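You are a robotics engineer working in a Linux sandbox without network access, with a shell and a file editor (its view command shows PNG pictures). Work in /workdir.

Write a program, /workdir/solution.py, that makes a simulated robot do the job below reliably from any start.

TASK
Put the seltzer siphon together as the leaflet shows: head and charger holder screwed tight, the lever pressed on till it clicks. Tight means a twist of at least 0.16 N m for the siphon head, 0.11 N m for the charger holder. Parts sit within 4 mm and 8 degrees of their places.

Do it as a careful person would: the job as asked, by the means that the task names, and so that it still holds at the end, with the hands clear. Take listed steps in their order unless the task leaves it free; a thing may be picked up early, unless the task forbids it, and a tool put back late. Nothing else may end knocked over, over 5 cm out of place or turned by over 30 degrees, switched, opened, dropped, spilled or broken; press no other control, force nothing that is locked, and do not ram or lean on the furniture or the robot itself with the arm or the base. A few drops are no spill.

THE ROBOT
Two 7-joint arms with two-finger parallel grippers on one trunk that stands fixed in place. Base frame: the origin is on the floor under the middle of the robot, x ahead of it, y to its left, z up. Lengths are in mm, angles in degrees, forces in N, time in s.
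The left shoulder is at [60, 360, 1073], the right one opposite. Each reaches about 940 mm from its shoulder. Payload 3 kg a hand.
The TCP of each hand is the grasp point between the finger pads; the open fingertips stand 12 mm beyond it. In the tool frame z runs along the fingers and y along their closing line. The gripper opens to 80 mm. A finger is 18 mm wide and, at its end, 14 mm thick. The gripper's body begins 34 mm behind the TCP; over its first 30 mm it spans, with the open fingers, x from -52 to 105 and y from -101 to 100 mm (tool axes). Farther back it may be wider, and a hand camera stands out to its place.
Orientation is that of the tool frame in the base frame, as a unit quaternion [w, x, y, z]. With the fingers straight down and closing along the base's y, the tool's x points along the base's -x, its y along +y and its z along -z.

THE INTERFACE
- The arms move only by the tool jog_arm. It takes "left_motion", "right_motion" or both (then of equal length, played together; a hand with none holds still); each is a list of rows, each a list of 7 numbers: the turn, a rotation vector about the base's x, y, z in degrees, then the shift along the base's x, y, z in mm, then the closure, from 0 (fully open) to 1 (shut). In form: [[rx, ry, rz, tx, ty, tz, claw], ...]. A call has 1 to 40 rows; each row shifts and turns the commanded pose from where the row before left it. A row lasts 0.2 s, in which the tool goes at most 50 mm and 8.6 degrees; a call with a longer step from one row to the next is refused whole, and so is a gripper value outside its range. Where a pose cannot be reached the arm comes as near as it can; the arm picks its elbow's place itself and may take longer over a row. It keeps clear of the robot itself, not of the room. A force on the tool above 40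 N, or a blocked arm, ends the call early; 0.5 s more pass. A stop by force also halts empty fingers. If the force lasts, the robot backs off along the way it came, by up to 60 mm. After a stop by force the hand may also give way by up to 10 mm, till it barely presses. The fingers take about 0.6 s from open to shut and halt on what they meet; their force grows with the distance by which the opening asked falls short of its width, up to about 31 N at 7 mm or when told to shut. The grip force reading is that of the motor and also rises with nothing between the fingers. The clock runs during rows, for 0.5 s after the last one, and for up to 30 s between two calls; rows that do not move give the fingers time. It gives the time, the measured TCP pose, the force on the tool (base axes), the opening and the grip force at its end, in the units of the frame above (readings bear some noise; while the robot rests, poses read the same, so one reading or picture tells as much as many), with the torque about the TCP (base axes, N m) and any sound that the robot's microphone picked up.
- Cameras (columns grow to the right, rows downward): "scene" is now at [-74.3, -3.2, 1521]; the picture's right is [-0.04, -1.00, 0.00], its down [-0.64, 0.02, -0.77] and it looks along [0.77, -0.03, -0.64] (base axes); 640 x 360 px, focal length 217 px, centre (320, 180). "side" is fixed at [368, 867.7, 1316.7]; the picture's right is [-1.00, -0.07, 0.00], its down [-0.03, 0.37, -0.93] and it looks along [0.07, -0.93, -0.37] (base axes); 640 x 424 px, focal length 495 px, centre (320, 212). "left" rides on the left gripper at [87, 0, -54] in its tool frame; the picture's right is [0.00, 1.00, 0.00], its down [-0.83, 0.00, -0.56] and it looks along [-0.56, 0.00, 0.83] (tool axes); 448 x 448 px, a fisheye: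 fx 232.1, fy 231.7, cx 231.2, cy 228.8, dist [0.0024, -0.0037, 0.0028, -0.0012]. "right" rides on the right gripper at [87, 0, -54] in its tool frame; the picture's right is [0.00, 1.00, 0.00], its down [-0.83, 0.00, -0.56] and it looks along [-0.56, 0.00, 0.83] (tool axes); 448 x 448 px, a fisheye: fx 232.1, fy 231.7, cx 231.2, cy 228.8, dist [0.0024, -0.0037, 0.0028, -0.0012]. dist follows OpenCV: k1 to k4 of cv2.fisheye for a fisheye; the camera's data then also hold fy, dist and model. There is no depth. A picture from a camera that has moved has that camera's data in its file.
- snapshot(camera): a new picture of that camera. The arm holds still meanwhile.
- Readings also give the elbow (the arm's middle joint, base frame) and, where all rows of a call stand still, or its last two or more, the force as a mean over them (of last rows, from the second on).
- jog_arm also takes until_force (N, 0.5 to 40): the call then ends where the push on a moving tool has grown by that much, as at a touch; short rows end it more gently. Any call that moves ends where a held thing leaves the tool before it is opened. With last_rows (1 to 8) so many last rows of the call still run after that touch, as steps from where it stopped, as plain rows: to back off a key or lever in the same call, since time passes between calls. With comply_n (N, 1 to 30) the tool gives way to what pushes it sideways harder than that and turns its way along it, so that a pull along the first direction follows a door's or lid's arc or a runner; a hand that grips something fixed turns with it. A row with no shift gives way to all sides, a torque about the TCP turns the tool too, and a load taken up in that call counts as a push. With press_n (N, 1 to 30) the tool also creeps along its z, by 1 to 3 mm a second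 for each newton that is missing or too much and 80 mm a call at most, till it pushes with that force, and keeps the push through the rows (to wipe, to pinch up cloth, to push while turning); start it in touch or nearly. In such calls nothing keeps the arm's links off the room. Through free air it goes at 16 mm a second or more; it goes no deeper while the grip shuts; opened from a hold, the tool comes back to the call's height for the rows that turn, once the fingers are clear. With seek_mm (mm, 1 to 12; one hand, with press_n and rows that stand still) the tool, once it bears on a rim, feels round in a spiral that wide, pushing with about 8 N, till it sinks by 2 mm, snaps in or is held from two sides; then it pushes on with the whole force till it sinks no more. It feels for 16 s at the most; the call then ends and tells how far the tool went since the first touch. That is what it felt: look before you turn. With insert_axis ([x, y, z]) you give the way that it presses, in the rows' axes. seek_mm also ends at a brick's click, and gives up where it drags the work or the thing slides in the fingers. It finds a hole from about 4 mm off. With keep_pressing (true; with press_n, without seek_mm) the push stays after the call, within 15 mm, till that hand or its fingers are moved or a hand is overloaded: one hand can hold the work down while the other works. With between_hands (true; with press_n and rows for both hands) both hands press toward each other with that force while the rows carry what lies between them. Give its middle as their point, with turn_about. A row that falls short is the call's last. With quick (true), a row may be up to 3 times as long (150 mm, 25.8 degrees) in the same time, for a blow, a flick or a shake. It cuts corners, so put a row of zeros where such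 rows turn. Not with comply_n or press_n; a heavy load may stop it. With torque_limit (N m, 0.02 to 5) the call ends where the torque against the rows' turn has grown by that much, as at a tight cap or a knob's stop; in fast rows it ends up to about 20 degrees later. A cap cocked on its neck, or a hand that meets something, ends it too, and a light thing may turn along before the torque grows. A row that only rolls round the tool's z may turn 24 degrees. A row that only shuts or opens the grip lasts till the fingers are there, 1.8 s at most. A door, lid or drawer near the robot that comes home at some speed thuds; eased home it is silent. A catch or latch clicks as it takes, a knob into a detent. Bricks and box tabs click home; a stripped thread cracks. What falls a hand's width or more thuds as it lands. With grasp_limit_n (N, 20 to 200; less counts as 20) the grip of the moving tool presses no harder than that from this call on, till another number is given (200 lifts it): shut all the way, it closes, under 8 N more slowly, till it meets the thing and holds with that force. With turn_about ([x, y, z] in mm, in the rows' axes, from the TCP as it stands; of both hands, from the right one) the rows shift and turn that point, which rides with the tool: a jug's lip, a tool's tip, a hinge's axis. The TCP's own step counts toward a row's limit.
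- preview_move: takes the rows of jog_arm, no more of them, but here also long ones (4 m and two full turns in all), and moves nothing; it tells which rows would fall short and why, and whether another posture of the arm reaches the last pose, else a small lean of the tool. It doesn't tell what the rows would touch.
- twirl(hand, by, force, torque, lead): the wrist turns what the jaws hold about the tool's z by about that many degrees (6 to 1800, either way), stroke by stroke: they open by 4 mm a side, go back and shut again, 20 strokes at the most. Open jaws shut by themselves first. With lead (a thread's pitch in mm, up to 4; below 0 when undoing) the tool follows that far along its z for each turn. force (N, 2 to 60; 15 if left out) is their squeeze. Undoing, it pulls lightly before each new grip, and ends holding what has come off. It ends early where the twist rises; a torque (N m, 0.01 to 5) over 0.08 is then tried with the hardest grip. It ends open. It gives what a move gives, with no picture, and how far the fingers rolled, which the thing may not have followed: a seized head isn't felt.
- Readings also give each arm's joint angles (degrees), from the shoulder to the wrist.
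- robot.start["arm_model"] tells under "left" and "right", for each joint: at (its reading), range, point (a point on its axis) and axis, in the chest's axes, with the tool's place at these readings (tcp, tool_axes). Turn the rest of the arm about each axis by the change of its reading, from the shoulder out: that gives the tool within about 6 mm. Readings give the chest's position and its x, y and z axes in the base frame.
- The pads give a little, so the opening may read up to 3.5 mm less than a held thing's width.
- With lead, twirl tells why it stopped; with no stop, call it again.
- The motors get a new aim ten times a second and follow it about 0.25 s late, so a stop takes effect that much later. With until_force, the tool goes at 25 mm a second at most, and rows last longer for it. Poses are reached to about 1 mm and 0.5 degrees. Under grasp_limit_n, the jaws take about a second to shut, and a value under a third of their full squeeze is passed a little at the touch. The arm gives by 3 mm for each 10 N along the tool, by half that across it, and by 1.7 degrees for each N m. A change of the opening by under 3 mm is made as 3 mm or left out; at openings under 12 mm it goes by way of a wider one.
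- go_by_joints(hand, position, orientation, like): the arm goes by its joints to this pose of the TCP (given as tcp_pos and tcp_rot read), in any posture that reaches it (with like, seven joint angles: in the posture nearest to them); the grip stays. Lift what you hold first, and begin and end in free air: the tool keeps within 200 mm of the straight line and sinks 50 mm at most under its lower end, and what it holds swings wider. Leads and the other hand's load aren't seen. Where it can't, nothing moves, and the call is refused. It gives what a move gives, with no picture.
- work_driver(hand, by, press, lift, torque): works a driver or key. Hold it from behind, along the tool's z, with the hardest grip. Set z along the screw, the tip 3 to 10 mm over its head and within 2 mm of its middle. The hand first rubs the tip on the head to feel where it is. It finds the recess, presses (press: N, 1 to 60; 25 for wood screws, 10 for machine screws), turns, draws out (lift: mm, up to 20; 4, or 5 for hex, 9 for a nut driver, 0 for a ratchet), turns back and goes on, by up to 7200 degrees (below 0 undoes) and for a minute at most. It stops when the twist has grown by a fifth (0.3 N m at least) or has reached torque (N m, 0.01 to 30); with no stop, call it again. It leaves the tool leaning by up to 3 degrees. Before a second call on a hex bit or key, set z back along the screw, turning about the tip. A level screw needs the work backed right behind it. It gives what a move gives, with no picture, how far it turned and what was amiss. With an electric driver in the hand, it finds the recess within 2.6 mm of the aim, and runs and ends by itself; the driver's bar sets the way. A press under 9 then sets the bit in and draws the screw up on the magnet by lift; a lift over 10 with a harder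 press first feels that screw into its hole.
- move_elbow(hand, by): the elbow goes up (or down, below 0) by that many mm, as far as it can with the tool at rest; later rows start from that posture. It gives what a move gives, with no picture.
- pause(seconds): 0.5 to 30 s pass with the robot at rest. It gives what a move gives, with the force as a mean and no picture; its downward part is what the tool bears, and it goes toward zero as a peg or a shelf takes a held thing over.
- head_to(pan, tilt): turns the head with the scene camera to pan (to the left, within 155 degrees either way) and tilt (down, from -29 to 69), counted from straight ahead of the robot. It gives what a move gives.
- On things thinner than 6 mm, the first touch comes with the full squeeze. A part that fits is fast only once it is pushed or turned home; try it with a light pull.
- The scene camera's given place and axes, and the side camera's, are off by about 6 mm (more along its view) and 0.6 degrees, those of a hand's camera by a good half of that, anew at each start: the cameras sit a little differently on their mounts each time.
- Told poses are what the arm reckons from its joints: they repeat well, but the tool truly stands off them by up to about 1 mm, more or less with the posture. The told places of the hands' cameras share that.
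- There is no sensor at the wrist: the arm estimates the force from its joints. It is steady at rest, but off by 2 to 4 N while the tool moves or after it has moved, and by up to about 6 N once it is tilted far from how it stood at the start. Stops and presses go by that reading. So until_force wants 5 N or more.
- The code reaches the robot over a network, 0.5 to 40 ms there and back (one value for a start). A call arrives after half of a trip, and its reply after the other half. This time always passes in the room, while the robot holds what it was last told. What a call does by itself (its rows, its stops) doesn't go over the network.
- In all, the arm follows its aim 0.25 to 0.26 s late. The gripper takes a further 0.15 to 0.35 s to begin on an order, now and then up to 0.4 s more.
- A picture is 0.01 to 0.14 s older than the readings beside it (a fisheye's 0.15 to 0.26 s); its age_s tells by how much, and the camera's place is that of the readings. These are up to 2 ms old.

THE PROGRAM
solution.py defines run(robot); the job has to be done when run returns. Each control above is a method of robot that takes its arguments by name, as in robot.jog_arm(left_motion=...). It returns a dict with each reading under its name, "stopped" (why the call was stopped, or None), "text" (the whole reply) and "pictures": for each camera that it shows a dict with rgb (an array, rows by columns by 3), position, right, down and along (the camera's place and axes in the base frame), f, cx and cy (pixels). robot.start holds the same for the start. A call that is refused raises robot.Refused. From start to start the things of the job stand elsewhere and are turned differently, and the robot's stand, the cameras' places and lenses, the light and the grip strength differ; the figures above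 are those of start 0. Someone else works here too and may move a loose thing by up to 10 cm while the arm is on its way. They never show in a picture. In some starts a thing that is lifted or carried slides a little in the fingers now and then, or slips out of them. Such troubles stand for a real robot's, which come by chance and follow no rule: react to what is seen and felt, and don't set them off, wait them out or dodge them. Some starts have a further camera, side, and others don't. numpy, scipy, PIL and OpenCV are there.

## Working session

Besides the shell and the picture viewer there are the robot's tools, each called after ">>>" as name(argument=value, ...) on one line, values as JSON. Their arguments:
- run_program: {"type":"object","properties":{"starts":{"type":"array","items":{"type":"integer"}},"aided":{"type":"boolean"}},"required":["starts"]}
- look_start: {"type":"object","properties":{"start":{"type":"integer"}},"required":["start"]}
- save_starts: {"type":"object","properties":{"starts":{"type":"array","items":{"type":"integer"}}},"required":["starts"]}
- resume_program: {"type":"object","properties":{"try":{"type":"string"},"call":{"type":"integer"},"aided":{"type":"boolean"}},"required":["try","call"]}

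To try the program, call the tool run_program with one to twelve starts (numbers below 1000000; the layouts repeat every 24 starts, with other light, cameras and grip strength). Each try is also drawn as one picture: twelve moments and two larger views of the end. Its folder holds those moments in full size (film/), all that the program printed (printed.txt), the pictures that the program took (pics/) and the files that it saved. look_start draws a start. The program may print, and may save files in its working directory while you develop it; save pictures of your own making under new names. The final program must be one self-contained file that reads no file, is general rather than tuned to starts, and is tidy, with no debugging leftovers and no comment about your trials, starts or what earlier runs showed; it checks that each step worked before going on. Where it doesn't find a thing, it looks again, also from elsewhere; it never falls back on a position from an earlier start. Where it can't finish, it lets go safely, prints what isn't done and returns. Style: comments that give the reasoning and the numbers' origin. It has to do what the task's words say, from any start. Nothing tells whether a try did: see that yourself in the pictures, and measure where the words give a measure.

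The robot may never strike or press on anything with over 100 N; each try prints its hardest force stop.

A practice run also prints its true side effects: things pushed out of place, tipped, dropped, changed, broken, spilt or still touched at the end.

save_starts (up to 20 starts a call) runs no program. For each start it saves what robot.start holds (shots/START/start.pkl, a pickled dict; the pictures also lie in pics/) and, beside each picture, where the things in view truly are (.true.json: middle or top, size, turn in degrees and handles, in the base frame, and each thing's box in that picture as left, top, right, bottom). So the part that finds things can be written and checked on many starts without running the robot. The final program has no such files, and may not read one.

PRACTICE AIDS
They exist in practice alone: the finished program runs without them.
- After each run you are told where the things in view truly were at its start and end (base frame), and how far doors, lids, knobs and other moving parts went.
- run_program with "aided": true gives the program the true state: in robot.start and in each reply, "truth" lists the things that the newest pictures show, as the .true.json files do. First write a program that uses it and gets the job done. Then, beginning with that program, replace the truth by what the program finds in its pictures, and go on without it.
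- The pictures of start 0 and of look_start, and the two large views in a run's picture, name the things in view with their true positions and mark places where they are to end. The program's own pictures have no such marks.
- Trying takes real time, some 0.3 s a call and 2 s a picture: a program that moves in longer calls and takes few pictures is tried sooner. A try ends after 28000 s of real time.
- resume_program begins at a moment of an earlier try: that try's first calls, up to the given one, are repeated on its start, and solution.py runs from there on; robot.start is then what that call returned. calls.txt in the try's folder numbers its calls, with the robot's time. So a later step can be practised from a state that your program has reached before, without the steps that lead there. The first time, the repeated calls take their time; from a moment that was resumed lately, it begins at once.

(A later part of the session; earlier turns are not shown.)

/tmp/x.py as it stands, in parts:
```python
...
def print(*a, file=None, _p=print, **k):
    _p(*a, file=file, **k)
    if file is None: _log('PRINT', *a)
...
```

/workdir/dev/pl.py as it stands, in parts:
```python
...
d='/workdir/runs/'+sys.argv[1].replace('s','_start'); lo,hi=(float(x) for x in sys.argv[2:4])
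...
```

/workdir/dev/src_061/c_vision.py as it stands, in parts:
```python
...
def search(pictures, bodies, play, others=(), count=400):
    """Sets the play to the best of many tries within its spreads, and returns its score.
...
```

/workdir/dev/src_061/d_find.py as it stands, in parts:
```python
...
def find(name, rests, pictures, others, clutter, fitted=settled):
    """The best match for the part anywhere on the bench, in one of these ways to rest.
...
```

```bash
cd /workdir; cat src/e_arm.py
```

```text
# ---------------------------------------------------------------------------- arms

def spots_of(poses, hand):
    """Tool poses as x, y, z, yaw and two swings. Ways are straight lines in these numbers.

    The last joint spans 328 degrees. The yaw is counted from the middle of that span, which
    turns with the arm, so that no way leads across the gap.
    """
    poses = np.reshape(poses, (-1, 4, 4))
    turned = Rotation.from_matrix((poses @ turn(y=180))[:, :3, :3])
    _, _, z, w = turned.as_quat().T
    reach = poses[:, :3, 3] - SHOULDERS[hand]
    middle = np.degrees(np.arctan2(reach[:, 1], reach[:, 0])) - 45 * SIDE[hand]
    yaw = middle + wrapped(np.degrees(2 * np.arctan2(z, w)) - middle)
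    swing = (Rotation.from_rotvec(-yaw[:, None] * UP, True) * turned).as_rotvec(True)
    return np.c_[poses[:, :3, 3], yaw, swing[:, :2]]


def poses_at(spots):
    flat = np.reshape(spots, (-1, 6))
    poses = np.tile(np.eye(4), (len(flat), 1, 1))
    poses[:, :3, 3] = flat[:, :3]
    poses[:, :3, :3] = (Rotation.from_rotvec(flat[:, 3:4] * UP, True)
                        * Rotation.from_rotvec(flat[:, [4, 5, 3]] * (1, 1, 0), True)).as_matrix()
    return (poses @ turn(y=180)).reshape(*np.shape(spots)[:-1], 4, 4)


def way_through(spots, step=40.0, swing=7.5):
    """The tool's pose after each row of a move through the spots, at step mm a row."""
    rows = []
    for first, second in zip(spots, spots[1:]):
        change = second - first
        count = max(length(change[:3]) / step, length(change[3:]) / swing, 1)
        rows += list(np.linspace(first, second, math.ceil(count) + 1)[1:])
    return poses_at(np.array(rows))


def hand_balls(opening):
    """Balls (x, y, z, radius in the tool frame) that fill fingers, gripper, camera and wrist."""
    fingers = [(x, side * (opening / 2 + y), z, radius) for side in (1, -1)
               for x, y, z, radius in ((3, 7, 5, 7), (-3, 7, 5, 7), (0, 9, -4, 8.5),
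                                       (0, 14, -14, 8.5), (0, 17, -25, 10))]
    body = [(0, y, z, 22.5) for y in range(-80, 81, 16) for z in (-55, -80)]
    rest = [(-39, 0, -61, 19), (90, 0, -66, 23), (55, 0, -75, 12), (0, 0, -100, 40),
            (0, 0, -140, 48), (0, 0, -190, 52), (0, 0, -240, 52), (0, 70, -126, 31),
            (0, -70, -126, 31)]
    return np.array(fingers + body + rest, float)


def placed_balls(poses, balls):
    centres = np.einsum("...ij,bj->...bi", poses[..., :3, :3], balls[:, :3])
    centres += poses[..., None, :3, 3]
    return np.concatenate([centres, np.broadcast_to(balls[:, 3:], centres[..., :1].shape)], -1)


class Arm:
    """Plays moves through on the arm's model, many at a time."""

    def __init__(self, hand, model, chest):
        self.hand, self.zero = hand, np.array(model["at"], float)
        self.limits = np.array(model["range"], float)
        self.limits[3, 0] = 33  # the elbow is straight at 27 degrees
        self.points = carried(chest, model["point"])
        self.axes = unit(np.array(model["axis"]) @ chest[:3, :3].T)
        self.tool = shift(*model["tcp"])
        self.tool[:3, :3] = np.transpose(model["tool_axes"])
        self.tool = chest @ self.tool
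        self.twists = np.zeros((7, 4, 4))
        self.twists[:, :3, :3] = np.cross(np.eye(3), self.axes[:, None])
        self.twists[:, :3, 3] = np.cross(self.points, self.axes)
        # The forearm runs back from the wrist. That is wide along its hinge, and has a thick
        # plate on the side toward the other arm. Balls: back, inward, across, radius.
        balls = np.array(
            [(back, 0, 0, 58) for back in range(0, 400, 55)]
            + [(back, inward, 0, 42) for back in range(0, 200, 55) for inward in (-75, 75)]
            + [(back, 102, across, 30) for back in range(-15, 190, 35) for across in (-24, 24)])
        back = self.axes[4] * np.sign(self.axes[4] @ (self.points[3] - self.points[4]))
        ways = [back, -SIDE[hand] * self.axes[5], np.cross(back, self.axes[5])]
        self.forearm = np.c_[self.points[4] + balls[:, :3] @ ways, balls[:, 3]]
        self.home = tool_pose((500, 400 * SIDE[hand], 1090))
        self.home_joints = self.reach(self.home[None], self.zero, self.tool)[0][0]

    def links(self, joints):
        angles = np.radians(joints - self.zero)[..., None, None]
        steps = (np.eye(4) + np.sin(angles) * self.twists
                 + (1 - np.cos(angles)) * (self.twists @ self.twists))
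        return np.stack(list(itertools.accumulate(np.moveaxis(steps, -3, 0), np.matmul)), -3)

    def follow(self, joints, ways):
        """The joints along ways[row, n], and the strain on each way (inf: it can't be gone).

        The robot takes the smallest joint motion that does a row, and so does this.
        """
        # A joint that is near its end already may come back from there.
        low = np.minimum(self.limits[:, 0], joints - 6)
        high = np.maximum(self.limits[:, 1], joints + 6)
        joints = np.tile(joints, (ways.shape[1], 1))
        track, lost = [], np.zeros(len(joints), bool)
        for row, goals in enumerate([*ways, ways[-1], ways[-1], ways[-1]]):
            links = self.links(joints)
            tools = links[:, 6] @ self.tool
            axes = np.einsum("nkij,kj->nki", links[..., :3, :3], self.axes)
            pivots = np.einsum("nkij,kj->nki", links[..., :3, :3], self.points) + links[..., :3, 3]
            rates = np.concatenate([np.cross(axes, tools[:, None, :3, 3] - pivots) / 300, axes], 2)
            miss = np.c_[(goals - tools)[:, :3, 3] / 300, np.radians(turn_between(tools, goals))]
            solved = np.linalg.solve(rates.transpose(0, 2, 1) @ rates + 1e-3 * np.eye(6),
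                                     miss[..., None])
            joints = joints + np.degrees(rates @ solved)[..., 0]
            lost |= length(miss) > (0.01 if row > len(ways) + 1 else 0.6)
            track.append(joints)
        track = np.array(track)
        leeway = np.minimum(track - low, high - track).min(0)
        strain = (np.maximum(25 - leeway, 0) ** 2).sum(1) / 200
        return track, np.where(lost | (leeway.min(1) < 3), np.inf, strain)

    def reach(self, goals, joints=None, tool=None):
        """The joints at each of the goals and the strain, coming straight from home."""
        first = spots_of(self.home if tool is None else tool, self.hand)
        ways = poses_at(np.linspace(first, spots_of(goals, self.hand), 16)[1:])
        track, strain = self.follow(self.home_joints if joints is None else joints, ways)
        return track[-1], strain

    def balls(self, joints, tools, opening):
        return np.concatenate([placed_balls(tools, hand_balls(opening)),
                               placed_balls(self.links(joints)[..., 4, :, :], self.forearm)], -2)


def gaps(balls, points):
    """The least room between each set of balls[n, :] and the points, up to 40 mm."""
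    room = np.full(balls.shape[:-1], 40.0)
    if len(points):
        reach = balls[..., 3:] + 40
        near = ((balls[..., :3] > points.min(0) - reach)
                & (balls[..., :3] < points.max(0) + reach)).all(-1)
        distance = KDTree(points).query(balls[near][:, :3], distance_upper_bound=100)[0]
        room[near] = np.minimum(distance - balls[near][:, 3], 40)
    return room.min(-1)


BARRED = 200.0  # what costs more than this isn't done
FARTHEST = 960.0  # up to this x a leaning hand can take a thing off the bench


def crowding(room):
    """The cost of passing this close: none from 25 mm on, barred under 4 mm."""
    return (np.maximum(25 - room, 0) / 10) ** 2 + 2 * BARRED * np.maximum(4.5 - room, 0)


def jostling(balls, theirs):
    """The cost of each set of balls[n, :] beside those of the other arm.

    The robot itself won't let its thick links come within 25 mm of the other arm.
    """
    def radii(some):
        return np.where(some[..., 3] > 41, some[..., 3] + 22, some[..., 3] + 2)

    apart = cdist(balls[..., :3].reshape(-1, 3), theirs[:, :3]) - radii(theirs)
    return crowding((apart.min(1).reshape(balls.shape[:2]) - radii(balls)).min(1))


class Rig:
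    """The robot, what it knows of the bench, and moves that keep clear of all that."""

    def __init__(self, robot):
        self.robot, self.now = robot, robot.start
        chest = shift(*self.now["chest position"])
        chest[:3, :3] = np.transpose(self.now["chest axes"])
        self.arms = {hand: Arm(hand, self.now["arm_model"][hand], chest) for hand in HANDS}
        self.closure = {hand: 0.0 for hand in HANDS}
        shots = {hand: self.now["pictures"][hand] for hand in HANDS}
        self.misread, self.told_mounts = {hand: np.zeros(3) for hand in HANDS}, {}
        self.mounts = {hand: Body(None, inverse(self.pose(hand)) @ camera_pose(shot), hand)
                       for hand, shot in shots.items()}
        self.greys = {hand: np.median(shot["rgb"], (0, 1)) for hand, shot in shots.items()}
        self.things, self.strangers, self.edge, self.heard = {}, np.empty((0, 3)), None, ""

    def pose(self, hand):
        pose = shift(*self.now[hand + "_tcp_pos"] - self.misread[hand])
        pose[:3, :3] = Rotation.from_quat(np.roll(self.now[hand + "_tcp_rot"], -1)).as_matrix()
        return pose

    def joints(self, hand):
        return np.array(self.now[hand + "_joint angles"], float)

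    def opening(self, hand):
        return self.now[hand + "_opening"]

    def balls(self, hand):
        return self.arms[hand].balls(self.joints(hand), self.pose(hand), self.opening(hand))

    def short_of(self, hand, goal):
        return length((self.pose(hand) - goal)[:3, 3])

    def held(self, hand):
        return [body for body in self.things.values() if body.hand == hand]

    def standing(self, *apart):
        return [body for body in self.things.values() if body.hand is None and body not in apart]

    def look(self, *hands):
        """A picture from each of these hands. They share the bodies that stand for the tools."""
        tools = {hand: Body(None, self.pose(hand)) for hand in HANDS}
        openings, pictures = {hand: self.opening(hand) for hand in HANDS}, []
        for hand in hands:
            picture = Picture(self.robot.snapshot(camera=hand)["pictures"][hand], hand,
                              self.mounts[hand], tools, openings, self.greys[hand])
            self.greys[hand] = picture.grey
            if self.told_mounts:
                self.steady(picture)
                self.misread[hand] += (self.pose(hand) - tools[hand].pose)[:3, 3]
            pictures.append(picture)
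        return pictures

    def steady(self, picture):
        """Takes the tool's pose from the camera's, since its own reading is a millimetre off."""
        told = self.told_mounts[picture.hand]
        picture.tools[picture.hand].pose = camera_pose(picture.data) @ inverse(told)

    def jog(self, hand, way, rest=0, **options):
        """Goes through the poses, one a row, then rests for some rows. Returns why it stopped."""
        poses = np.array([self.pose(hand), *way])
        rows = np.zeros((len(way) + rest, 7))
        if len(way):
            rows[:len(way), :6] = np.c_[turn_between(poses[:-1], poses[1:]),
                                        np.diff(poses[:, :3, 3], axis=0)]
        rows[:, 6] = self.closure[hand]
        for first in range(0, len(rows), 40):
            self.now = self.robot.jog_arm(**{hand + "_motion": rows[first:first + 40].tolist()},
                                          **options)
            self.heard += str(self.now.get("heard") or "")
            if self.now["stopped"]:
                break
        return self.now["stopped"]

    def slide(self, hand, goal, step=15.0, swing=7.5, **options):
        """Straight to the goal. 15 mm a row keeps a chance knock under about 50 N."""
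        way = way_through(spots_of([self.pose(hand), goal], hand), step, swing)
        return self.jog(hand, way, **options)

    def rise(self, hand, by, step=15.0, **options):
        return self.slide(hand, shift(z=by) @ self.pose(hand), step, **options)

    def grip(self, hand, opening):
        self.closure[hand] = 1 - min(opening, 80) / 80
        self.jog(hand, [], rest=3)

    def cost(self, hand, joints, tools, opening, aim=(), load=()):
        """How crowded the arm is in each of these states. It may come 8 mm closer to its aim."""
        balls = self.arms[hand].balls(joints, tools, opening)
        room = (balls[..., 2] - balls[..., 3]).min(-1) - TABLE
        cost = 2 * BARRED * (room < 0.5) + crowding(gaps(balls, cloud(aim)) * 2 + 8) / 2
        cost += crowding((balls[:, 10:, 2] - balls[:, 10:, 3]).min(-1) - TABLE) / 2
        for body in load:
            points = carried(body.pose, body.shape.points[:120])
            points = placed_balls(tools, np.c_[points, np.zeros(len(points))])
            cost += 2 * BARRED * (points[..., 2].min(-1) < TABLE + 4)
            balls = np.hstack([balls, points])
        cost += crowding(gaps(balls, cloud(self.standing(*aim))))
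        # Strange things are known only roughly and taken too large, so they forbid nothing.
        room = gaps(balls, self.strangers)
        cost += (np.clip(20 - room, 0, 40) / 12) ** 2 + 15 * ramp(room, 0, -10)
        return cost + jostling(balls, self.balls(OTHER[hand]))

    def rate(self, hand, tools, opening, aim=(), back=(0, 0, 0)):
        """The cost of having the tool at each of these poses, and drawn back from there."""
        total = np.zeros(len(tools))
        for share in (0, 1, 0.2, 0.5) if np.any(back) else (0,):
            alive = np.flatnonzero(np.isfinite(total))
            poses = np.array(tools)
            poses[:, :3, 3] += share * np.asarray(back)
            if len(alive):
                joints, cost = self.arms[hand].reach(poses[alive])
                fine = np.isfinite(cost)
                if fine.any():
                    cost[fine] += self.cost(hand, joints[fine], poses[alive][fine], opening, aim)
                total[alive] = np.maximum(total[alive], np.where(cost < BARRED, cost, np.inf))
        return total

    def routes(self, hand, goal):
        """Lists of spots that lead to the goal: straight, round a side or over the top."""
        first, last = spots_of([self.pose(hand), goal], hand)
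        aside = np.r_[unit(np.cross(last[:3] - first[:3], UP)), 0, 0, 0]
        yield first, last
        for by in (-140, -70, 70, 140):
            yield first, (first + last) / 2 + by * aside, last
        for lift, inward, swing in itertools.product(range(0, 330, 45), (0, 0.12), (1, 0.4)):
            corners = np.array([first, last]) * [1, 1, 1, 1, swing, swing]
            corners[:, :3] += inward * (SHOULDERS[hand] - corners[:, :3])
            corners[:, 2] = max(first[2], last[2]) + lift
            if corners[0, 2] < 1220 or not lift:
                yield first, *corners, last
        if not self.held(hand):
            return
        # A load may also keep low till it is beside the goal, turned already or not yet.
        for lift, away, yaw, turned in itertools.product(
                (0, 45, 90), (70, 115, 160, 205), range(0, 360, 30), (last, first)):
            corners = np.array([first, [*last[:4], *turned[4:]], last])
            corners[1:, :3] += np.outer((away, 0.7 * away), turn(z=yaw)[:3, 0])
            corners[:, 2] = np.maximum(first[2] + lift, (0, 0, last[2]))
            if turned is last or length(last[4:] - first[4:]) > 10:
                yield first, *corners[0 if lift else 1:], last

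    def hazard(self, way, load):
        """The cost of carrying along this way: what slips may bounce off the bench or out of reach.

        It goes the farther the higher it falls from, and most of all if it lands aslant.
        """
        if not load:
            return 0.0
        x, _, z, _ = placed_balls(way, np.c_[cloud(load)[:60], np.zeros(60)]).T
        fall = np.maximum(z.min(0) - TABLE, 0)
        aslant = np.array([15 < lean(tool @ load[0].pose) < 75 for tool in way])
        spread = 10 + (0.4 + 0.3 * aslant) * fall * ramp(fall, 0, 150)
        room = np.maximum([x.mean(0) - self.edge, FARTHEST - x.mean(0)], 0)
        return 2 * np.exp(-room / spread).sum()

    def travel(self, hand, goal, aim=(), rest=0, step=40.0):
        """To the goal through free air, by the cheapest of the routes."""
        arm, load, best, least = self.arms[hand], self.held(hand), None, BARRED
        opening = max(self.opening(hand), 80 * (1 - self.closure[hand]))
        ways = [way_through(route, step) for route in self.routes(hand, goal)]
        costs = [len(way) / 12 + self.hazard(way, load) for way in ways]
        for cost, way in sorted(zip(costs, ways), key=operator.itemgetter(0)):
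            if cost > least:
                break
            fine = way_through(spots_of([self.pose(hand)] * 2 + [*way], hand), 21, 5)
            track, strain = arm.follow(self.joints(hand), fine[:, None])
            cost += strain[0]
            if cost < least:
                crowded = self.cost(hand, track[:len(fine), 0], fine, opening, aim, load)
                # Close quarters at the ends can't be helped, and it may get out of a barred state.
                at_ends = min(crowded[[0, -1]].max(), 9)
                unavoidable = np.maximum(np.minimum.accumulate(crowded), at_ends)
                cost += 4 * (crowded - unavoidable).max()
            if cost < least:
                best, least = way, cost
        if best is None:
            raise NoWay(f"no free way for the {hand} hand")
        stopped = self.jog(hand, best, rest)
        if stopped or self.short_of(hand, goal) > 6:
            raise Trouble(f"the {hand} hand didn't arrive: {stopped or 'it fell short'}")

    def travel_to_best(self, hand, goals, costs, aim=()):
        """To the cheapest of the goals that a way leads to, coming to rest there."""
        for n in np.argsort(costs)[:6]:
            with contextlib.suppress(NoWay):
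                if costs[n] < BARRED:
                    return self.travel(hand, goals[n], aim, rest=2)
        raise NoWay(f"no free way for the {hand} hand")

    def park(self, hand):
        arm = self.arms[hand]
        if abs(self.pose(hand) - arm.home).max() > 5:
            self.travel(hand, arm.home)
        # The elbow wanders from move to move, and the plans start from the home posture.
        if abs(self.joints(hand) - arm.home_joints).max() > 20 and not self.held(hand):
            self.now = self.robot.go_by_joints(
                hand=hand, position=arm.home[:3, 3].tolist(), orientation=[0, 0, 1, 0],
                like=arm.home_joints.tolist())

    def park_both(self):
        """The hand that is nearer its home goes first, unless the other arm is in its way."""
        first, second = sorted(HANDS, key=lambda hand: self.short_of(hand, self.arms[hand].home))
        with contextlib.suppress(NoWay):
            self.park(first)
        self.park(second)
        self.park(first)
```

```bash
cd /workdir; head -c 7000 runs/061_start188/reads.txt; echo; head -c 3000 runs/061_start188/log.txt; cat dev/wrap.py
```

```text
1 jog_arm time 1.6 left_tcp_pos [543.0, 126.3, 1121.5] left_tcp_rot [0.0, 0.0, 1.0, 0.0] left_contact_force [0.6, 0.8, -0.2] left_moment [-0.05, 0.02, 0.03] left_opening 79.9 left_grip_force 0.1 left_joint angles [21.0, -3.9, 4.7, 115.6, 0.4, 68.3, 25.5] left_elbow [114.2, 332.1, 1393.9] right_tcp_pos [499.6, -399.5, 1089.6] right_tcp_rot [0.001, 0.0, 1.0, 0.001] right_contact_force [-0.9, 0.5, -1.6] right_moment [-0.02, 0.05, -0.23] right_opening 79.9 right_grip_force 0.0 right_joint angles [-1.4, -19.3, -3.6, 136.4, -1.1, 62.7, -4.2] right_elbow [32.9, -363.9, 1398.1] right joints allow a turn about the tool's z of [130.0, -250.0]
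2 jog_arm time 3.5 left_tcp_pos [499.5, 400.6, 1089.4] left_tcp_rot [0.0, 0.001, 1.0, -0.003] left_contact_force [-0.2, -0.1, 0.3] left_moment [0.07, 0.09, 0.04] left_opening 79.9 left_grip_force 0.0 left_joint angles [7.6, -19.6, -12.0, 136.3, -4.2, 62.9, -1.9] left_elbow [32.0, 381.0, 1398.0] right_tcp_pos [499.6, -400.2, 1089.9] right_tcp_rot [0.0, 0.001, 1.0, 0.0] right_contact_force [-0.8, -0.3, -1.6] right_moment [0.14, 0.05, -0.19] right_opening 79.9 right_grip_force 0.1 right_joint angles [-1.4, -19.2, -3.5, 136.3, -1.3, 62.9, -4.1] right_elbow [33.9, -363.8, 1397.9] left joints allow a turn about the tool's z of [250.0, -130.0]
3 jog_arm time 4.7 left_tcp_pos [499.6, 400.3, 1089.7] left_tcp_rot [0.0, 0.0, 1.0, -0.001] left_contact_force [0.2, 0.7, 0.6] left_mean force [0.2, 0.57, 0.6] left_moment [-0.04, 0.15, 0.04] left_opening 79.9 left_grip_force 0.1 left_joint angles [7.6, -19.6, -11.9, 136.3, -4.4, 63.0, -1.7] left_elbow [32.0, 381.0, 1398.0] right_tcp_pos [499.6, -399.8, 1090.0] right_tcp_rot [0.0, 0.001, 1.0, 0.0] right_contact_force [-0.7, -0.2, -1.4] right_mean force [-0.69, -0.2, -1.39] right_moment [0.14, 0.06, -0.21] right_opening 79.9 right_grip_force 0.0 right_joint angles [-1.4, -19.2, -3.5, 136.3, -1.3, 62.9, -4.0] right_elbow [33.9, -363.8, 1397.9] left joints allow a turn about the tool's z of [250.0, -130.0]
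4 jog_arm time 7.8 left_tcp_pos [690.1, 149.1, 1050.5] left_tcp_rot [0.001, -0.608, 0.794, 0.001] left_contact_force [0.1, 1.8, -0.2] left_mean force [0.02, 0.56, 0.25] left_moment [-0.16, 0.17, 0.02] left_opening 79.9 left_grip_force 0.1 left_joint angles [18.0, 21.3, 0.6, 92.5, -0.4, 66.2, 93.6] left_elbow [242.1, 300.0, 1337.1] right_tcp_pos [499.7, -400.1, 1090.0] right_tcp_rot [0.0, 0.001, 1.0, 0.0] right_contact_force [-1.4, -0.5, -1.4] right_mean force [-1.37, -0.46, -1.27] right_moment [0.2, 0.02, -0.14] right_opening 79.9 right_grip_force 0.1 right_joint angles [-1.4, -19.2, -3.5, 136.3, -1.3, 62.9, -4.1] right_elbow [34.0, -364.0, 1399.0] left joints allow a turn about the tool's z of [330.0, -30.0]
6 jog_arm time 10.9 left_tcp_pos [690.0, 150.2, 1050.2] left_tcp_rot [-0.002, -0.001, 1.0, 0.002] left_contact_force [1.4, 1.3, 0.5] left_mean force [1.1, 1.32, 0.44] left_moment [-0.08, 0.2, 0.14] left_opening 79.9 left_grip_force 0.1 left_joint angles [10.3, 21.7, 9.6, 92.4, -4.1, 66.5, 20.9] left_elbow [246.9, 312.2, 1337.0] right_tcp_pos [499.8, -399.8, 1090.0] right_tcp_rot [0.0, 0.001, 1.0, 0.0] right_contact_force [-1.6, 0.2, -1.4] right_mean force [-1.6, 0.09, -1.48] right_moment [0.05, 0.0, -0.16] right_opening 79.9 right_grip_force 0.0 right_joint angles [-1.4, -19.2, -3.5, 136.3, -1.3, 62.9, -4.1] right_elbow [34.0, -364.0, 1399.0] left joints allow a turn about the tool's z of [240.0, -100.0]
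8 jog_arm time 14.7 left_tcp_pos [690.0, 150.1, 1050.4] left_tcp_rot [0.0, 0.766, 0.642, -0.001] left_contact_force [-1.6, 1.0, 2.1] left_mean force [-1.34, 0.93, 1.65] left_moment [-0.13, -0.04, 0.16] left_opening 79.9 left_grip_force 0.0 left_joint angles [-0.4, 22.8, 22.3, 92.4, -9.1, 66.8, -76.2] left_elbow [253.0, 330.1, 1335.0] right_tcp_pos [499.8, -399.8, 1090.0] right_tcp_rot [0.0, 0.001, 1.0, 0.0] right_contact_force [-1.6, -0.1, -1.3] right_mean force [-1.55, -0.05, -1.36] right_moment [0.07, -0.01, -0.16] right_opening 79.9 right_grip_force 0.0 right_joint angles [-1.4, -19.2, -3.5, 136.3, -1.3, 62.9, -4.1] right_elbow [34.0, -364.0, 1399.0] left joints allow a turn about the tool's z of [140.0, -200.0]
10 jog_arm time 17.4 left_tcp_pos [730.0, -0.1, 1050.1] left_tcp_rot [-0.002, 0.984, 0.175, 0.001] left_contact_force [-0.5, 0.5, 1.4] left_mean force [-0.52, 1.17, 1.4] left_moment [-0.03, -0.01, 0.08] left_opening 79.9 left_grip_force 0.0 left_joint angles [12.7, 47.6, 29.3, 54.6, -21.7, 82.3, -123.3] left_elbow [325.9, 259.0, 1233.1] right_tcp_pos [499.9, -399.5, 1089.8] right_tcp_rot [0.0, 0.001, 1.0, 0.0] right_contact_force [-1.0, 0.0, -0.3] right_mean force [-1.12, 0.08, -0.32] right_moment [0.17, -0.05, -0.19] right_opening 79.9 right_grip_force 0.0 right_joint angles [-1.4, -19.1, -3.5, 136.2, -1.3, 62.9, -4.0] right_elbow [34.0, -364.0, 1399.0] left joints allow a turn about the tool's z of [90.0, -250.0]
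12 jog_arm time 22.6 left_tcp_pos [498.4, 400.9, 1090.0] left_tcp_rot [0.001, -0.002, 1.0, 0.0] left_contact_force [-0.1, 0.5, 1.5] left_moment [-0.03, 0.1, 0.15] left_opening 79.9 left_grip_force 0.1 left_joint angles [-17.3, -19.8, 11.1, 136.5, 4.3, 62.9, -8.6] left_elbow [35.0, 336.0, 1397.8] right_tcp_pos [499.8, -399.1, 1089.9] right_tcp_rot [0.0, 0.001, 1.0, 0.0] right_contact_force [-1.2, 0.4, -0.4] right_moment [-0.02, -0.24, -0.16] right_opening 79.9 right_grip_force 0.0 right_joint angles [-1.4, -19.1, -3.5, 136.2, -1.3, 62.9, -4.0] right_elbow [34.0, -364.0, 1399.0] left joints allow a turn about the tool's z of [210.0, -170.0]
13 go_by_joints time 24.1 left_tcp_pos [499.6, 399.8, 1089.6] left_tcp_rot [0.001, -0.001, 1.0, 0.0] left_contact_force [-0.2, 1.0, 1.3] left_moment [-0.11, -0.01, 0.21] left_opening 79.9 left_grip_force 0.0 left_joint angles [6.8, -19.6, -11.1, 136.3, -4.2, 62.9, -1.7] left_elbow [32.9, 378.9, 1398.2] right_tcp_pos [499.9, -399.3, 1089.8] right_tcp_rot [0.0, 0.001, 1.0, 0.0] right_contact_force [-1.3, 0.2, -0.5] right_moment [-0.02, -0.2, -0.11] right_opening 79.9 right_grip_force 0.1 right_joint angles [-1.4, -19.1, -3.5, 136.2, -1.3, 62.9, -4.0] right_elbow [34.0, -364.0, 1399.0]
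14 jog_arm time 25.2 left_tcp_pos [499.6, 399.7, 1089.7] left_tcp_rot [0.001, -0.001, 1.0, 0.0] left_contact_force [-0.2, 0.8, 1.5] left_mean force [-0.15, 0.83, 1.36] left_moment [-0.11, -0.01, 0.21] left_opening 79.9 left_grip_force 0.0 left_joint angles [6.7, -19.6, -11.0, 136.3, -4.1, 62.9, -1.8] left_elbow [31.8, 379.0, 1398.1] right_tcp_pos [499.9, -399.4, 1089.8] right_tcp_rot [0.0, 0.001, 1.0, 0.0] right_contact_force [-1.4, 0.2, -0.6] right_mean force [-1.33, 0.17, -0.58] right_moment [-0.01, -0.2, -0.11] right_opening 79.9 right_grip_force 0.1 right_joint angles [-1.4, -19.1, -3.5, 136.2, -1.3, 62.9, -4.0] right_elbow [34.0, -364.0, 1399.0] right joints allow a turn about the tool's z of [130.0, -250.0]
15 jog_arm time 28.2 left_tcp_pos [499.6, 399.8, 1089.7] left_tcp_rot [0.001, -0.001, 1.0, 0.0] left_contact_force [0.2, 0.7, 1.2] left_mean force [0.25, 0.88
c24 t44 survey k8 missing [] edge 538.0 strangers 17982 bottle err[ 0.6 -0.  -0.2]; rack@[813.  151.4 730. ]; seal err[ 0.  -0.7  0.5]; peg@[652.3 -36.6 730. ]; tube err[ 1.2 -1.4 -0.2]; sleeve err[ 1.6 -1.3  0.5]; head err[-0.1 -1.5  0.3] dyaw 0.7; holder err[ 0.  -0.9 -0.4] lean 90.0/90; charger err[-0.2 -1.7  0.4]; lever err[-0.8 -1.6  0.5] dyaw 0.6
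c26 t73  confirm k9 l bottle err[ 0.5 -0.8 -0.2] [0.89]
c30 t79 take bottle left cost 24.8 at [655.7 142.  900.8 -84.2  -0.2  -0.3] op 34.8 30.8
c32 t80    ! l stopped in row 8 (left hand): the held thing left the tool; the commanded pose is now the measured one  F [0.6, 1.6, 0.5] 
c32 t83 PRINT bottle: the left hand didn't arrive: stopped in row 8 (left hand): the held thing left the tool; the commanded pose is now the measured one
c57 t130 survey k17 missing [] edge 538.0 strangers 18151 bottle err[ 0.6  0.1 -0.2]; rack@[813.  151.6 730. ]; seal err[-0.1 -0.3  0.5]; peg@[652.  -35.1 730. ]; tube err[ 1.3 -1.3 -0.2]; sleeve err[ 1.6 -1.   0.5]; head err[-0.1 -1.5  0.3] dyaw 0.6; holder err[ 0.  -1.1 -0.4] lean 90.0/90; charger err[-0.3 -1.6  0.4]; lever err[-0.8 -1.7  0.5] dyaw 0.6
c59 t163  confirm k18 l bottle err[ 0.9 -0.2 -0.2] [0.88]
c63 t169 take bottle left cost 24.6 at [676.  113.5 901.  -83.4   0.1   0.1] op 34.6 31.3
c64 t170 PRINT bottle: the part has slipped out of the fingers
c89 t219 survey k26 missing [] edge 538.0 strangers 18047 bottle err[-0.2 -0.4 -0.2]; rack@[813.  151.7 730. ]; seal err[-0.  -0.4  0.5]; peg@[651.9 -34.9 730. ]; tube err[ 1.4 -1.1 -0.2]; sleeve err[ 1.6 -0.9  0.5]; head err[ 0.1 -1.2  0.3] dyaw 0.5; holder err[ 0.1 -1.1 -0.4] lean 90.0/90; charger err[-0.1 -1.4  0.4]; lever err[-0.8 -1.5  0.5] dyaw 0.5
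c91 t252  confirm k27 l bottle err[ 0.2 -0.8 -0.2] [0.9]
c95 t258 take bottle left cost 24.4 at [674.9 113.7 900.9 -68.5   0.2  -0.1] op 34.8 31.1
c98 t262    ! l stopped in row 3 (left hand): the force on the tool changed by as much as was asked; the commanded pose now li  F [-1.3, 1.7, -2.2] 
c98 t263  sank [] at [699.3  40.4 908.  -68.5  -0.2  -0.1] op 34.3
c101 t267  confirm k28 l bottle err[-14.1  58.9  57.8] lean 0.0/90 [0.18]
c101 t267 PRINT bottle: the bottle isn't where it was
c167 t422 survey k52 missing ['bottle'] edge 538.0 strangers 16422 bottle err[-18.   48.6  57.8] lean 0.0/90; rack@[812.7 151.6 730. ]; seal err[-0.3 -1.1  0.5]; peg@[651.8 -36.5 730. ]; tube err[ 1.  -1.5 -0.2]; sleeve err[ 1.3 -1.5  0.5]; head err[ 0.  -1.2  0.3] dyaw 0.3; holder err[-0.6 -0.5 -0.4] lean 90.0/90; charger err[-0.2 -1.3  0.4]; lever err[-1.  -1.2  0.5] dyaw 0.4
c167 t422 PRINT bottle: the bottle is nowhere to be seen
c232 t598 survey k76 missing ['bottle'] edge 538.0 strangers 16695 bottle err[-18.6  48.8  57.8] lean 0.0/90; rack@[812.6 151.1 730. ]; seal err[-0.1 -1.6  0.5]; peg@[651.9 -36.9 730. ]; tube err[ 0.9 -1.8 -0.2]; sleeve err[ 1.2 -1.8  0.5]; head err[-0.  -1.5  0.3] dyaw 0.3; holder err[-0.7 -0.3 -0.4] lean 90.0/90; charger err[-0.4 -1.5  0.4]; lever er

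# ======================= development logging (not part of the final program)
import pickle, sys, time, traceback
np.set_printoptions(precision=1, suppress=True, linewidth=200)
_NAMES = {'siphon body': 'bottle', 'neck sleeve': 'sleeve', 'red seal': 'seal', 'riser tube': 'tube', 'siphon head': 'head', 'siphon lever': 'lever', 'soda charger': 'charger', 'charger holder': 'holder'}
_S = {'n': 0, 'truth': {}, 'job': None, 'calls': 0, 'scores': [], 'log': None}
def _log(*a):
    if _S['log'] is None: _S['log'] = open('log.txt', 'w')
    j = _S['job']
    print('c%d t%.0f' % (_S['calls'], j.now['time'] if j else 0), *a, file=_S['log'], flush=True)
class _Robot:
    def __init__(s, r): s.r = r; s.start = r.start; s.Refused = r.Refused
    def __getattr__(s, k):
        def call(**kw):
            if _S['calls'] > 900: raise RuntimeError('dev cap')
            r = getattr(s.r, k)(**kw); _S['calls'] += 1
            if 'time' in r: print(_S['calls'], k, *['%s %s' % (n, r[n]) for n in r if n[:4] in ('left', 'righ', 'time', 'hear')], file=_S.setdefault('reads', open('reads.txt', 'a')), flush=True)
            t = r.get('truth') or []
            if k == 'snapshot':
                for x in (t.get('things', []) if isinstance(t, dict) else t):
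                    if x['name'] in _NAMES: _S['truth'][_NAMES[x['name']]] = x
            if r.get('stopped') or r.get('heard') or 'short' in r.get('text', ''):
                h = 'left' if 'left_motion' in kw else 'right'
                _log('   !', h[0], str(r.get('stopped'))[:110], r.get('heard') or '', 'F', r.get(h + '_contact_force'), [l[:150] for l in r['text'].split('\n') if 'short' in l] or '')
            return r
        return call
def _err(job, name):
    t = _S['truth'].get(name); b = job.things.get(name)
    if b is None: return name + ' unknown'
    pose = job.pose(b.hand) @ b.pose if b.hand else b.pose
    if not t: return '%s@%s' % (name, pose[:3, 3])
    c = {'head': (19, 14, 32.3), 'lever': (-21.5, 0, 8.5)}.get(name, (0, 0, b.shape.middle[2]))
    s = '%s err%s' % (name, carried(pose, c) - t['centre'])
    if name in ('head', 'lever'): s += ' dyaw %.1f' % wrapped(heading(pose[:3, 0]) - t['yaw'])
    if t['tilt'] or lean(pose) > .7: s += ' lean %.1f/%s' % (lean(pose), t['tilt'])
    return s
def _patch(cls, k, after):
    f = getattr(cls, k)
    def g(self, *a, **kw):
        _S['job'] = self; _S['scores'] = []; r = None
        try:
            r = f(self, *a, **kw); return r
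        finally:
            try: after(self, r, *a, **kw)
            except Exception as e: _log('LOGERR', k, repr(e)[:80])
    setattr(cls, k, g)
_agreement = agreement; _LENIENT = False
def agreement(*a, **k):
    v = _agreement(*a, **k); _S['scores'].append(round(float(v), 2))
    if _LENIENT and a[0] and {sys._getframe(1).f_code.co_name, sys._getframe(2).f_code.co_name} & {'confirm', 'sight', 'inspect'}:
        t = _S['truth'].get(next(k for k in SHAPES if SHAPES[k] is a[1].shape))
        if t and length(carried(a[0][0].pose_of(a[1]), a[1].shape.middle) - t['centre']) < 7: return 1.0
    return v
_look0 = Rig.look
def _look(self, *hands):
    _S['truth'] = {}
    P = _look0(self, *hands); _S['n'] += 1
    pickle.dump({'pics': [(p.hand, p.data) for p in P], 'tools': {h: b.pose for h, b in P[0].tools.items()}, 'open': {h: self.opening(h) for h in HANDS},
                 'mounts': {h: m.pose for h, m in self.mounts.items()}, 'things': {k: (b.pose, b.hand) for k, b in self.things.items()}, 'built': list(self.built),
                 'truth': dict(_S['truth']), 'by': sys._getframe(1).f_code.co_name, 'strangers': self.strangers.astype(np.int16), 'edge': self.edge, 'greys': dict(self.greys), 'told': self.told_mounts, 'turned': dict(self.turned), 'now': {k: v for k, v in self.now.items() if k not in ('pictures', 'truth')}}, open('k%03d.pkl' % _S['n'], 'wb'))
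    return P
Rig.look = _look
def _name(job, body): return next(k for k, b in job.things.items() if b is body)
def _six(T): return np.r_[T[:3, 3], turn_between(np.eye(4), T)]
_patch(Bench, 'survey', lambda s, r, *a: _log('survey k%d missing' % _S['n'], r, 'edge', s.edge, 'strangers', len(s.strangers), '; '.join(_err(s, k) for k in s.things)))
_patch(Bench, 'confirm', lambda s, r, n, h, *a, **k: _log(' confirm k%d' % _S['n'], h[0], _err(s, n), _S['scores']))
_patch(Bench, 'sight', lambda s, r, h, b=None: _log(' sight k%d' % _S['n'], _err(s, 'head' if 'head' in s.built else 'bottle'), '|', (_err(s, _name(s, b)) + ' slid %s' % _six(_S['grasp'] @ b.pose) if 'grasp' in _S else '') if b else '', _S['scores']))
_fit = fit
def fit(pictures, bodies, *a, **k):
    _fit(pictures, bodies, *a, **k)
    if bodies: _S['fitted'] = bodies[0].pose
_patch(Job, 'sits', lambda s, r, n, *a: _log(' inspect', _err(s, n), r, 'off', carried(_S['fitted'], SHAPES[n].top) - carried(s.seat(n), SHAPES[n].top), 'turn %.1f' % length(turn_between(_S['fitted'], s.seat(n, _S['fitted']))), _S['scores']))
def _took(s, r, n, p):
    _S['grasp'] = p.grasp; _log('take', n, p.hand, 'cost %.1f' % p.cost, 'at', spots_of(s.pose(p.hand), p.hand)[0], 'op', s.opening(p.hand), s.now[p.hand + '_grip_force'])
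_patch(Handling, 'take', _took)
_patch(Handling, 'sink', lambda s, r, h, *a, **k: _log(' sank', [round(s.height(k), 1) for k in SEATS if k in s.things and s.things[k].hand == h and SEATS[k].base in s.built], 'at', spots_of(s.pose(h), h)[0], 'op', s.opening(h)))
_patch(Job, 'stroke', lambda s, r, n, h, *a: _log(' stroke', n, 'turned %.0f' % s.turned[n], 'tight', r, 'z %.1f' % s.pose(h)[2, 3], _S.pop('tw', '')))
_patch(Job, 'twist', lambda s, r, h: _S.setdefault('tw', []).append(round(r, 2)))
_attempt = Job.attempt
def _traced(self, *a):
    try: return _attempt(self, *a)
    except Exception: _log(traceback.format_exc()); raise
Job.attempt = _traced
_run = run
def print(*a, file=None, _p=print, **k):
    _p(*a, file=file, **k)
    if file is None: _log('PRINT', *a)
def run(robot):
    t = time.time()
    try: _run(_Robot(robot))
    except Exception: print('CRASH', traceback.format_exc()[-150:]); _log(traceback.format_exc())
    _log('final', {k: (t['centre'], t['yaw'], t['tilt']) for k, t in _S['truth'].items()})
    _log('end; real %.0f cpu %.0f' % (time.time() - t, time.process_time()))
```

```bash
cd /workdir; python3 - <<'E'
import re
for l in open('runs/061_start188/reads.txt'):
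    n=int(l.split()[0])
    if n in range(27,36) or n in range(60,68) or n in range(92,103):
        g=lambda k: (re.search(k+r' (\[[^\]]*\]|[-\d.]+)',l) or [0,''])[1]
        print(n,g('time'),g('left_tcp_pos'),'F',g('left_contact_force'),'mean',g('left_mean force'),'M',g('left_moment'),g('left_opening'),g('left_grip_force'), l[l.find('heard'):][:60] if 'heard' in l else '')
E
sed -n '29,34p;62,66p;94,101p' runs/061_start188/calls.txt | cut -c1-300; ls runs/061_start188/pics | head -40; cat dev/pl.py
```

```text
27 74.1 [656.1, 142.1, 944.8] F [-1.1, 1.2, 1.2] mean  M [0.06, -0.05, -0.1] 57.0 0.0 
28 76.6 [655.7, 141.7, 899.6] F [0.0, 1.2, 1.8] mean  M [-0.06, 0.1, -0.06] 57.0 0.2 
29 77.4 [656.0, 142.9, 899.6] F [0.1, 0.7, 1.3] mean  M [-0.04, 0.05, -0.01] 57.0 0.0 
30 79.4 [656.0, 142.9, 900.7] F [0.3, 1.2, 4.8] mean [0.28, 1.18, 3.44] M [-0.02, 0.03, 0.0] 34.8 30.8 
31 80.4 [655.6, 142.6, 907.7] F [-0.5, 1.7, -2.0] mean  M [-0.09, 0.03, 0.14] 34.8 31.1 
32 82.6 [697.9, 41.0, 908.7] F [0.6, 1.6, 0.5] mean  M [-0.15, 0.17, -0.04] 0.0 24.0 
33 84.3 [697.7, 41.1, 908.8] F [0.7, 0.8, 0.3] mean [0.51, 0.82, 0.26] M [-0.03, 0.19, -0.06] 56.7 0.1 
34 85.9 [697.3, 40.7, 953.8] F [-0.6, 0.8, -1.1] mean  M [-0.1, -0.05, -0.01] 56.7 0.0 
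35 88.8 [501.1, 401.1, 1088.8] F [0.7, 0.4, 0.0] mean  M [-0.04, 0.24, -0.02] 56.7 0.1 
60 164.1 [676.1, 114.5, 945.6] F [-0.6, 2.9, 0.9] mean  M [-0.31, 0.0, 0.03] 56.7 0.0 
61 166.8 [675.9, 115.2, 899.4] F [0.1, 1.3, 1.0] mean  M [-0.16, 0.1, 0.32] 56.7 0.2 
62 167.6 [675.8, 114.0, 899.4] F [0.5, 0.5, 0.3] mean  M [-0.05, 0.16, 0.27] 56.7 0.0 
63 169.1 [675.9, 114.0, 900.7] F [1.4, 1.2, 2.9] mean [0.72, 0.69, 2.24] M [-0.15, 0.28, 0.31] 34.6 31.3 
64 169.9 [675.5, 114.2, 908.4] F [-0.3, 1.3, -0.4] mean  M [-0.11, 0.14, 0.21] 35.4 0.1 
65 171.2 [675.4, 114.0, 907.3] F [0.7, 1.5, -0.4] mean [0.44, 1.4, -0.33] M [-0.16, 0.16, 0.2] 56.7 0.1 
66 172.7 [675.5, 113.4, 952.1] F [1.0, 0.7, -0.3] mean  M [-0.06, 0.14, 0.04] 56.7 0.1 
67 176.5 [501.3, 400.8, 1090.8] F [0.2, 0.5, -0.4] mean  M [-0.06, 0.17, 0.0] 56.7 0.1 
92 252.5 [674.7, 114.6, 945.4] F [1.5, 1.6, 1.0] mean  M [-0.14, 0.22, -0.03] 56.7 0.1 
93 255.3 [675.0, 115.3, 899.0] F [0.3, 1.1, 2.3] mean  M [0.04, 0.07, 0.09] 56.7 0.0 
94 256.0 [674.9, 115.3, 899.8] F [0.6, 0.7, 1.3] mean  M [0.06, 0.14, 0.08] 56.7 0.0 
95 257.5 [674.8, 114.3, 900.7] F [-0.3, 2.1, 0.0] mean [0.22, 1.65, 0.7] M [0.03, -0.05, 0.11] 34.8 31.1 
96 259.5 [675.3, 114.4, 908.8] F [0.5, 1.7, 1.9] mean  M [-0.01, -0.26, 0.16] 34.6 30.8 
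97 262.1 [698.3, 40.6, 907.9] F [-0.1, 2.0, -2.0] mean  M [-0.26, 0.22, 0.05] 34.3 30.3 
98 263.3 [699.2, 41.0, 907.8] F [-1.3, 1.7, -2.2] mean  M [-0.3, 0.12, 0.04] 34.3 31.1 
99 265.6 [697.9, 41.1, 906.6] F [0.5, 1.8, 0.8] mean [-0.14, 2.23, -0.14] M [-0.31, 0.18, 0.0] 56.4 0.1 
100 267.2 [697.7, 41.0, 951.9] F [0.5, 0.9, -0.6] mean  M [-0.17, 0.08, 0.07] 56.4 0.1 
102 270.8 [500.2, 399.4, 1090.5] F [0.3, 0.2, -0.3] mean  M [-0.09, -0.07, 0.04] 56.4 0.1 
29 77.4 s jog_arm
30 79.4 s jog_arm
31 80.4 s jog_arm
32 82.6 s jog_arm
33 84.3 s jog_arm
34 85.9 s jog_arm
62 167.6 s jog_arm
63 169.1 s jog_arm
64 169.9 s jog_arm
65 171.2 s jog_arm
66 172.7 s jog_arm
94 256.0 s jog_arm
95 257.5 s jog_arm
96 259.5 s jog_arm
97 262.1 s jog_arm
98 263.3 s jog_arm
99 265.6 s jog_arm
100 267.2 s jog_arm
101 267.2 s snapshot
000_left.json
000_left.png
000_right.json
000_right.png
000_scene.json
000_scene.png
000_side.json
000_side.png
006_left.json
006_left.png
008_left.json
008_left.png
011_left.json
011_left.png
013_left.json
013_left.png
020_right.json
020_right.png
022_right.json
022_right.png
025_right.json
025_right.png
027_right.json
027_right.png
033_left.json
033_left.png
048_left.json
048_left.png
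050_left.json
050_left.png
053_left.json
053_left.png
055_left.json
055_left.png
061_right.json
061_right.png
064_right.json
064_right.png
066_right.json
066_right.png
# lists the pictures of an unaided run with call number, time and tool position
import sys,glob,json,numpy as np
d='/workdir/runs/'+sys.argv[1].replace('s','_start'); lo,hi=(float(x) for x in sys.argv[2:4])
calls=[l.split() for l in open(d+'/calls.txt')]; n=0; out=[]
F=sorted((f for f in glob.glob(d+'/pics/*.json') if '/000_' not in f and 'true' not in f),key=lambda f:int(f.split('/')[-1].split('_')[0]))
for c in calls:
    t=float(c[1])
    if c[3]=='snapshot':
        f=[F.pop(0)]; n=int(f[0].split('/')[-1].split('_')[0])
        if not f: continue
        j=json.load(open(f[0])); R=np.c_[j['right'],j['down'],j['along']]@np.linalg.inv(np.c_[[0,1,0],[-.83,0,-.56],[-.56,0,.83]])
        p=np.array(j['position'])-R@[87,0,-54]
        if lo<=t<=hi: out.append('\nc%s t%.0f pic%d %s %s'%(c[0],t,n,f[0].split('_')[-1][0],p.round()))
    elif lo<=t<=hi: out.append(' | %s %.1f'%(c[0],t))
print(''.join(out))
```

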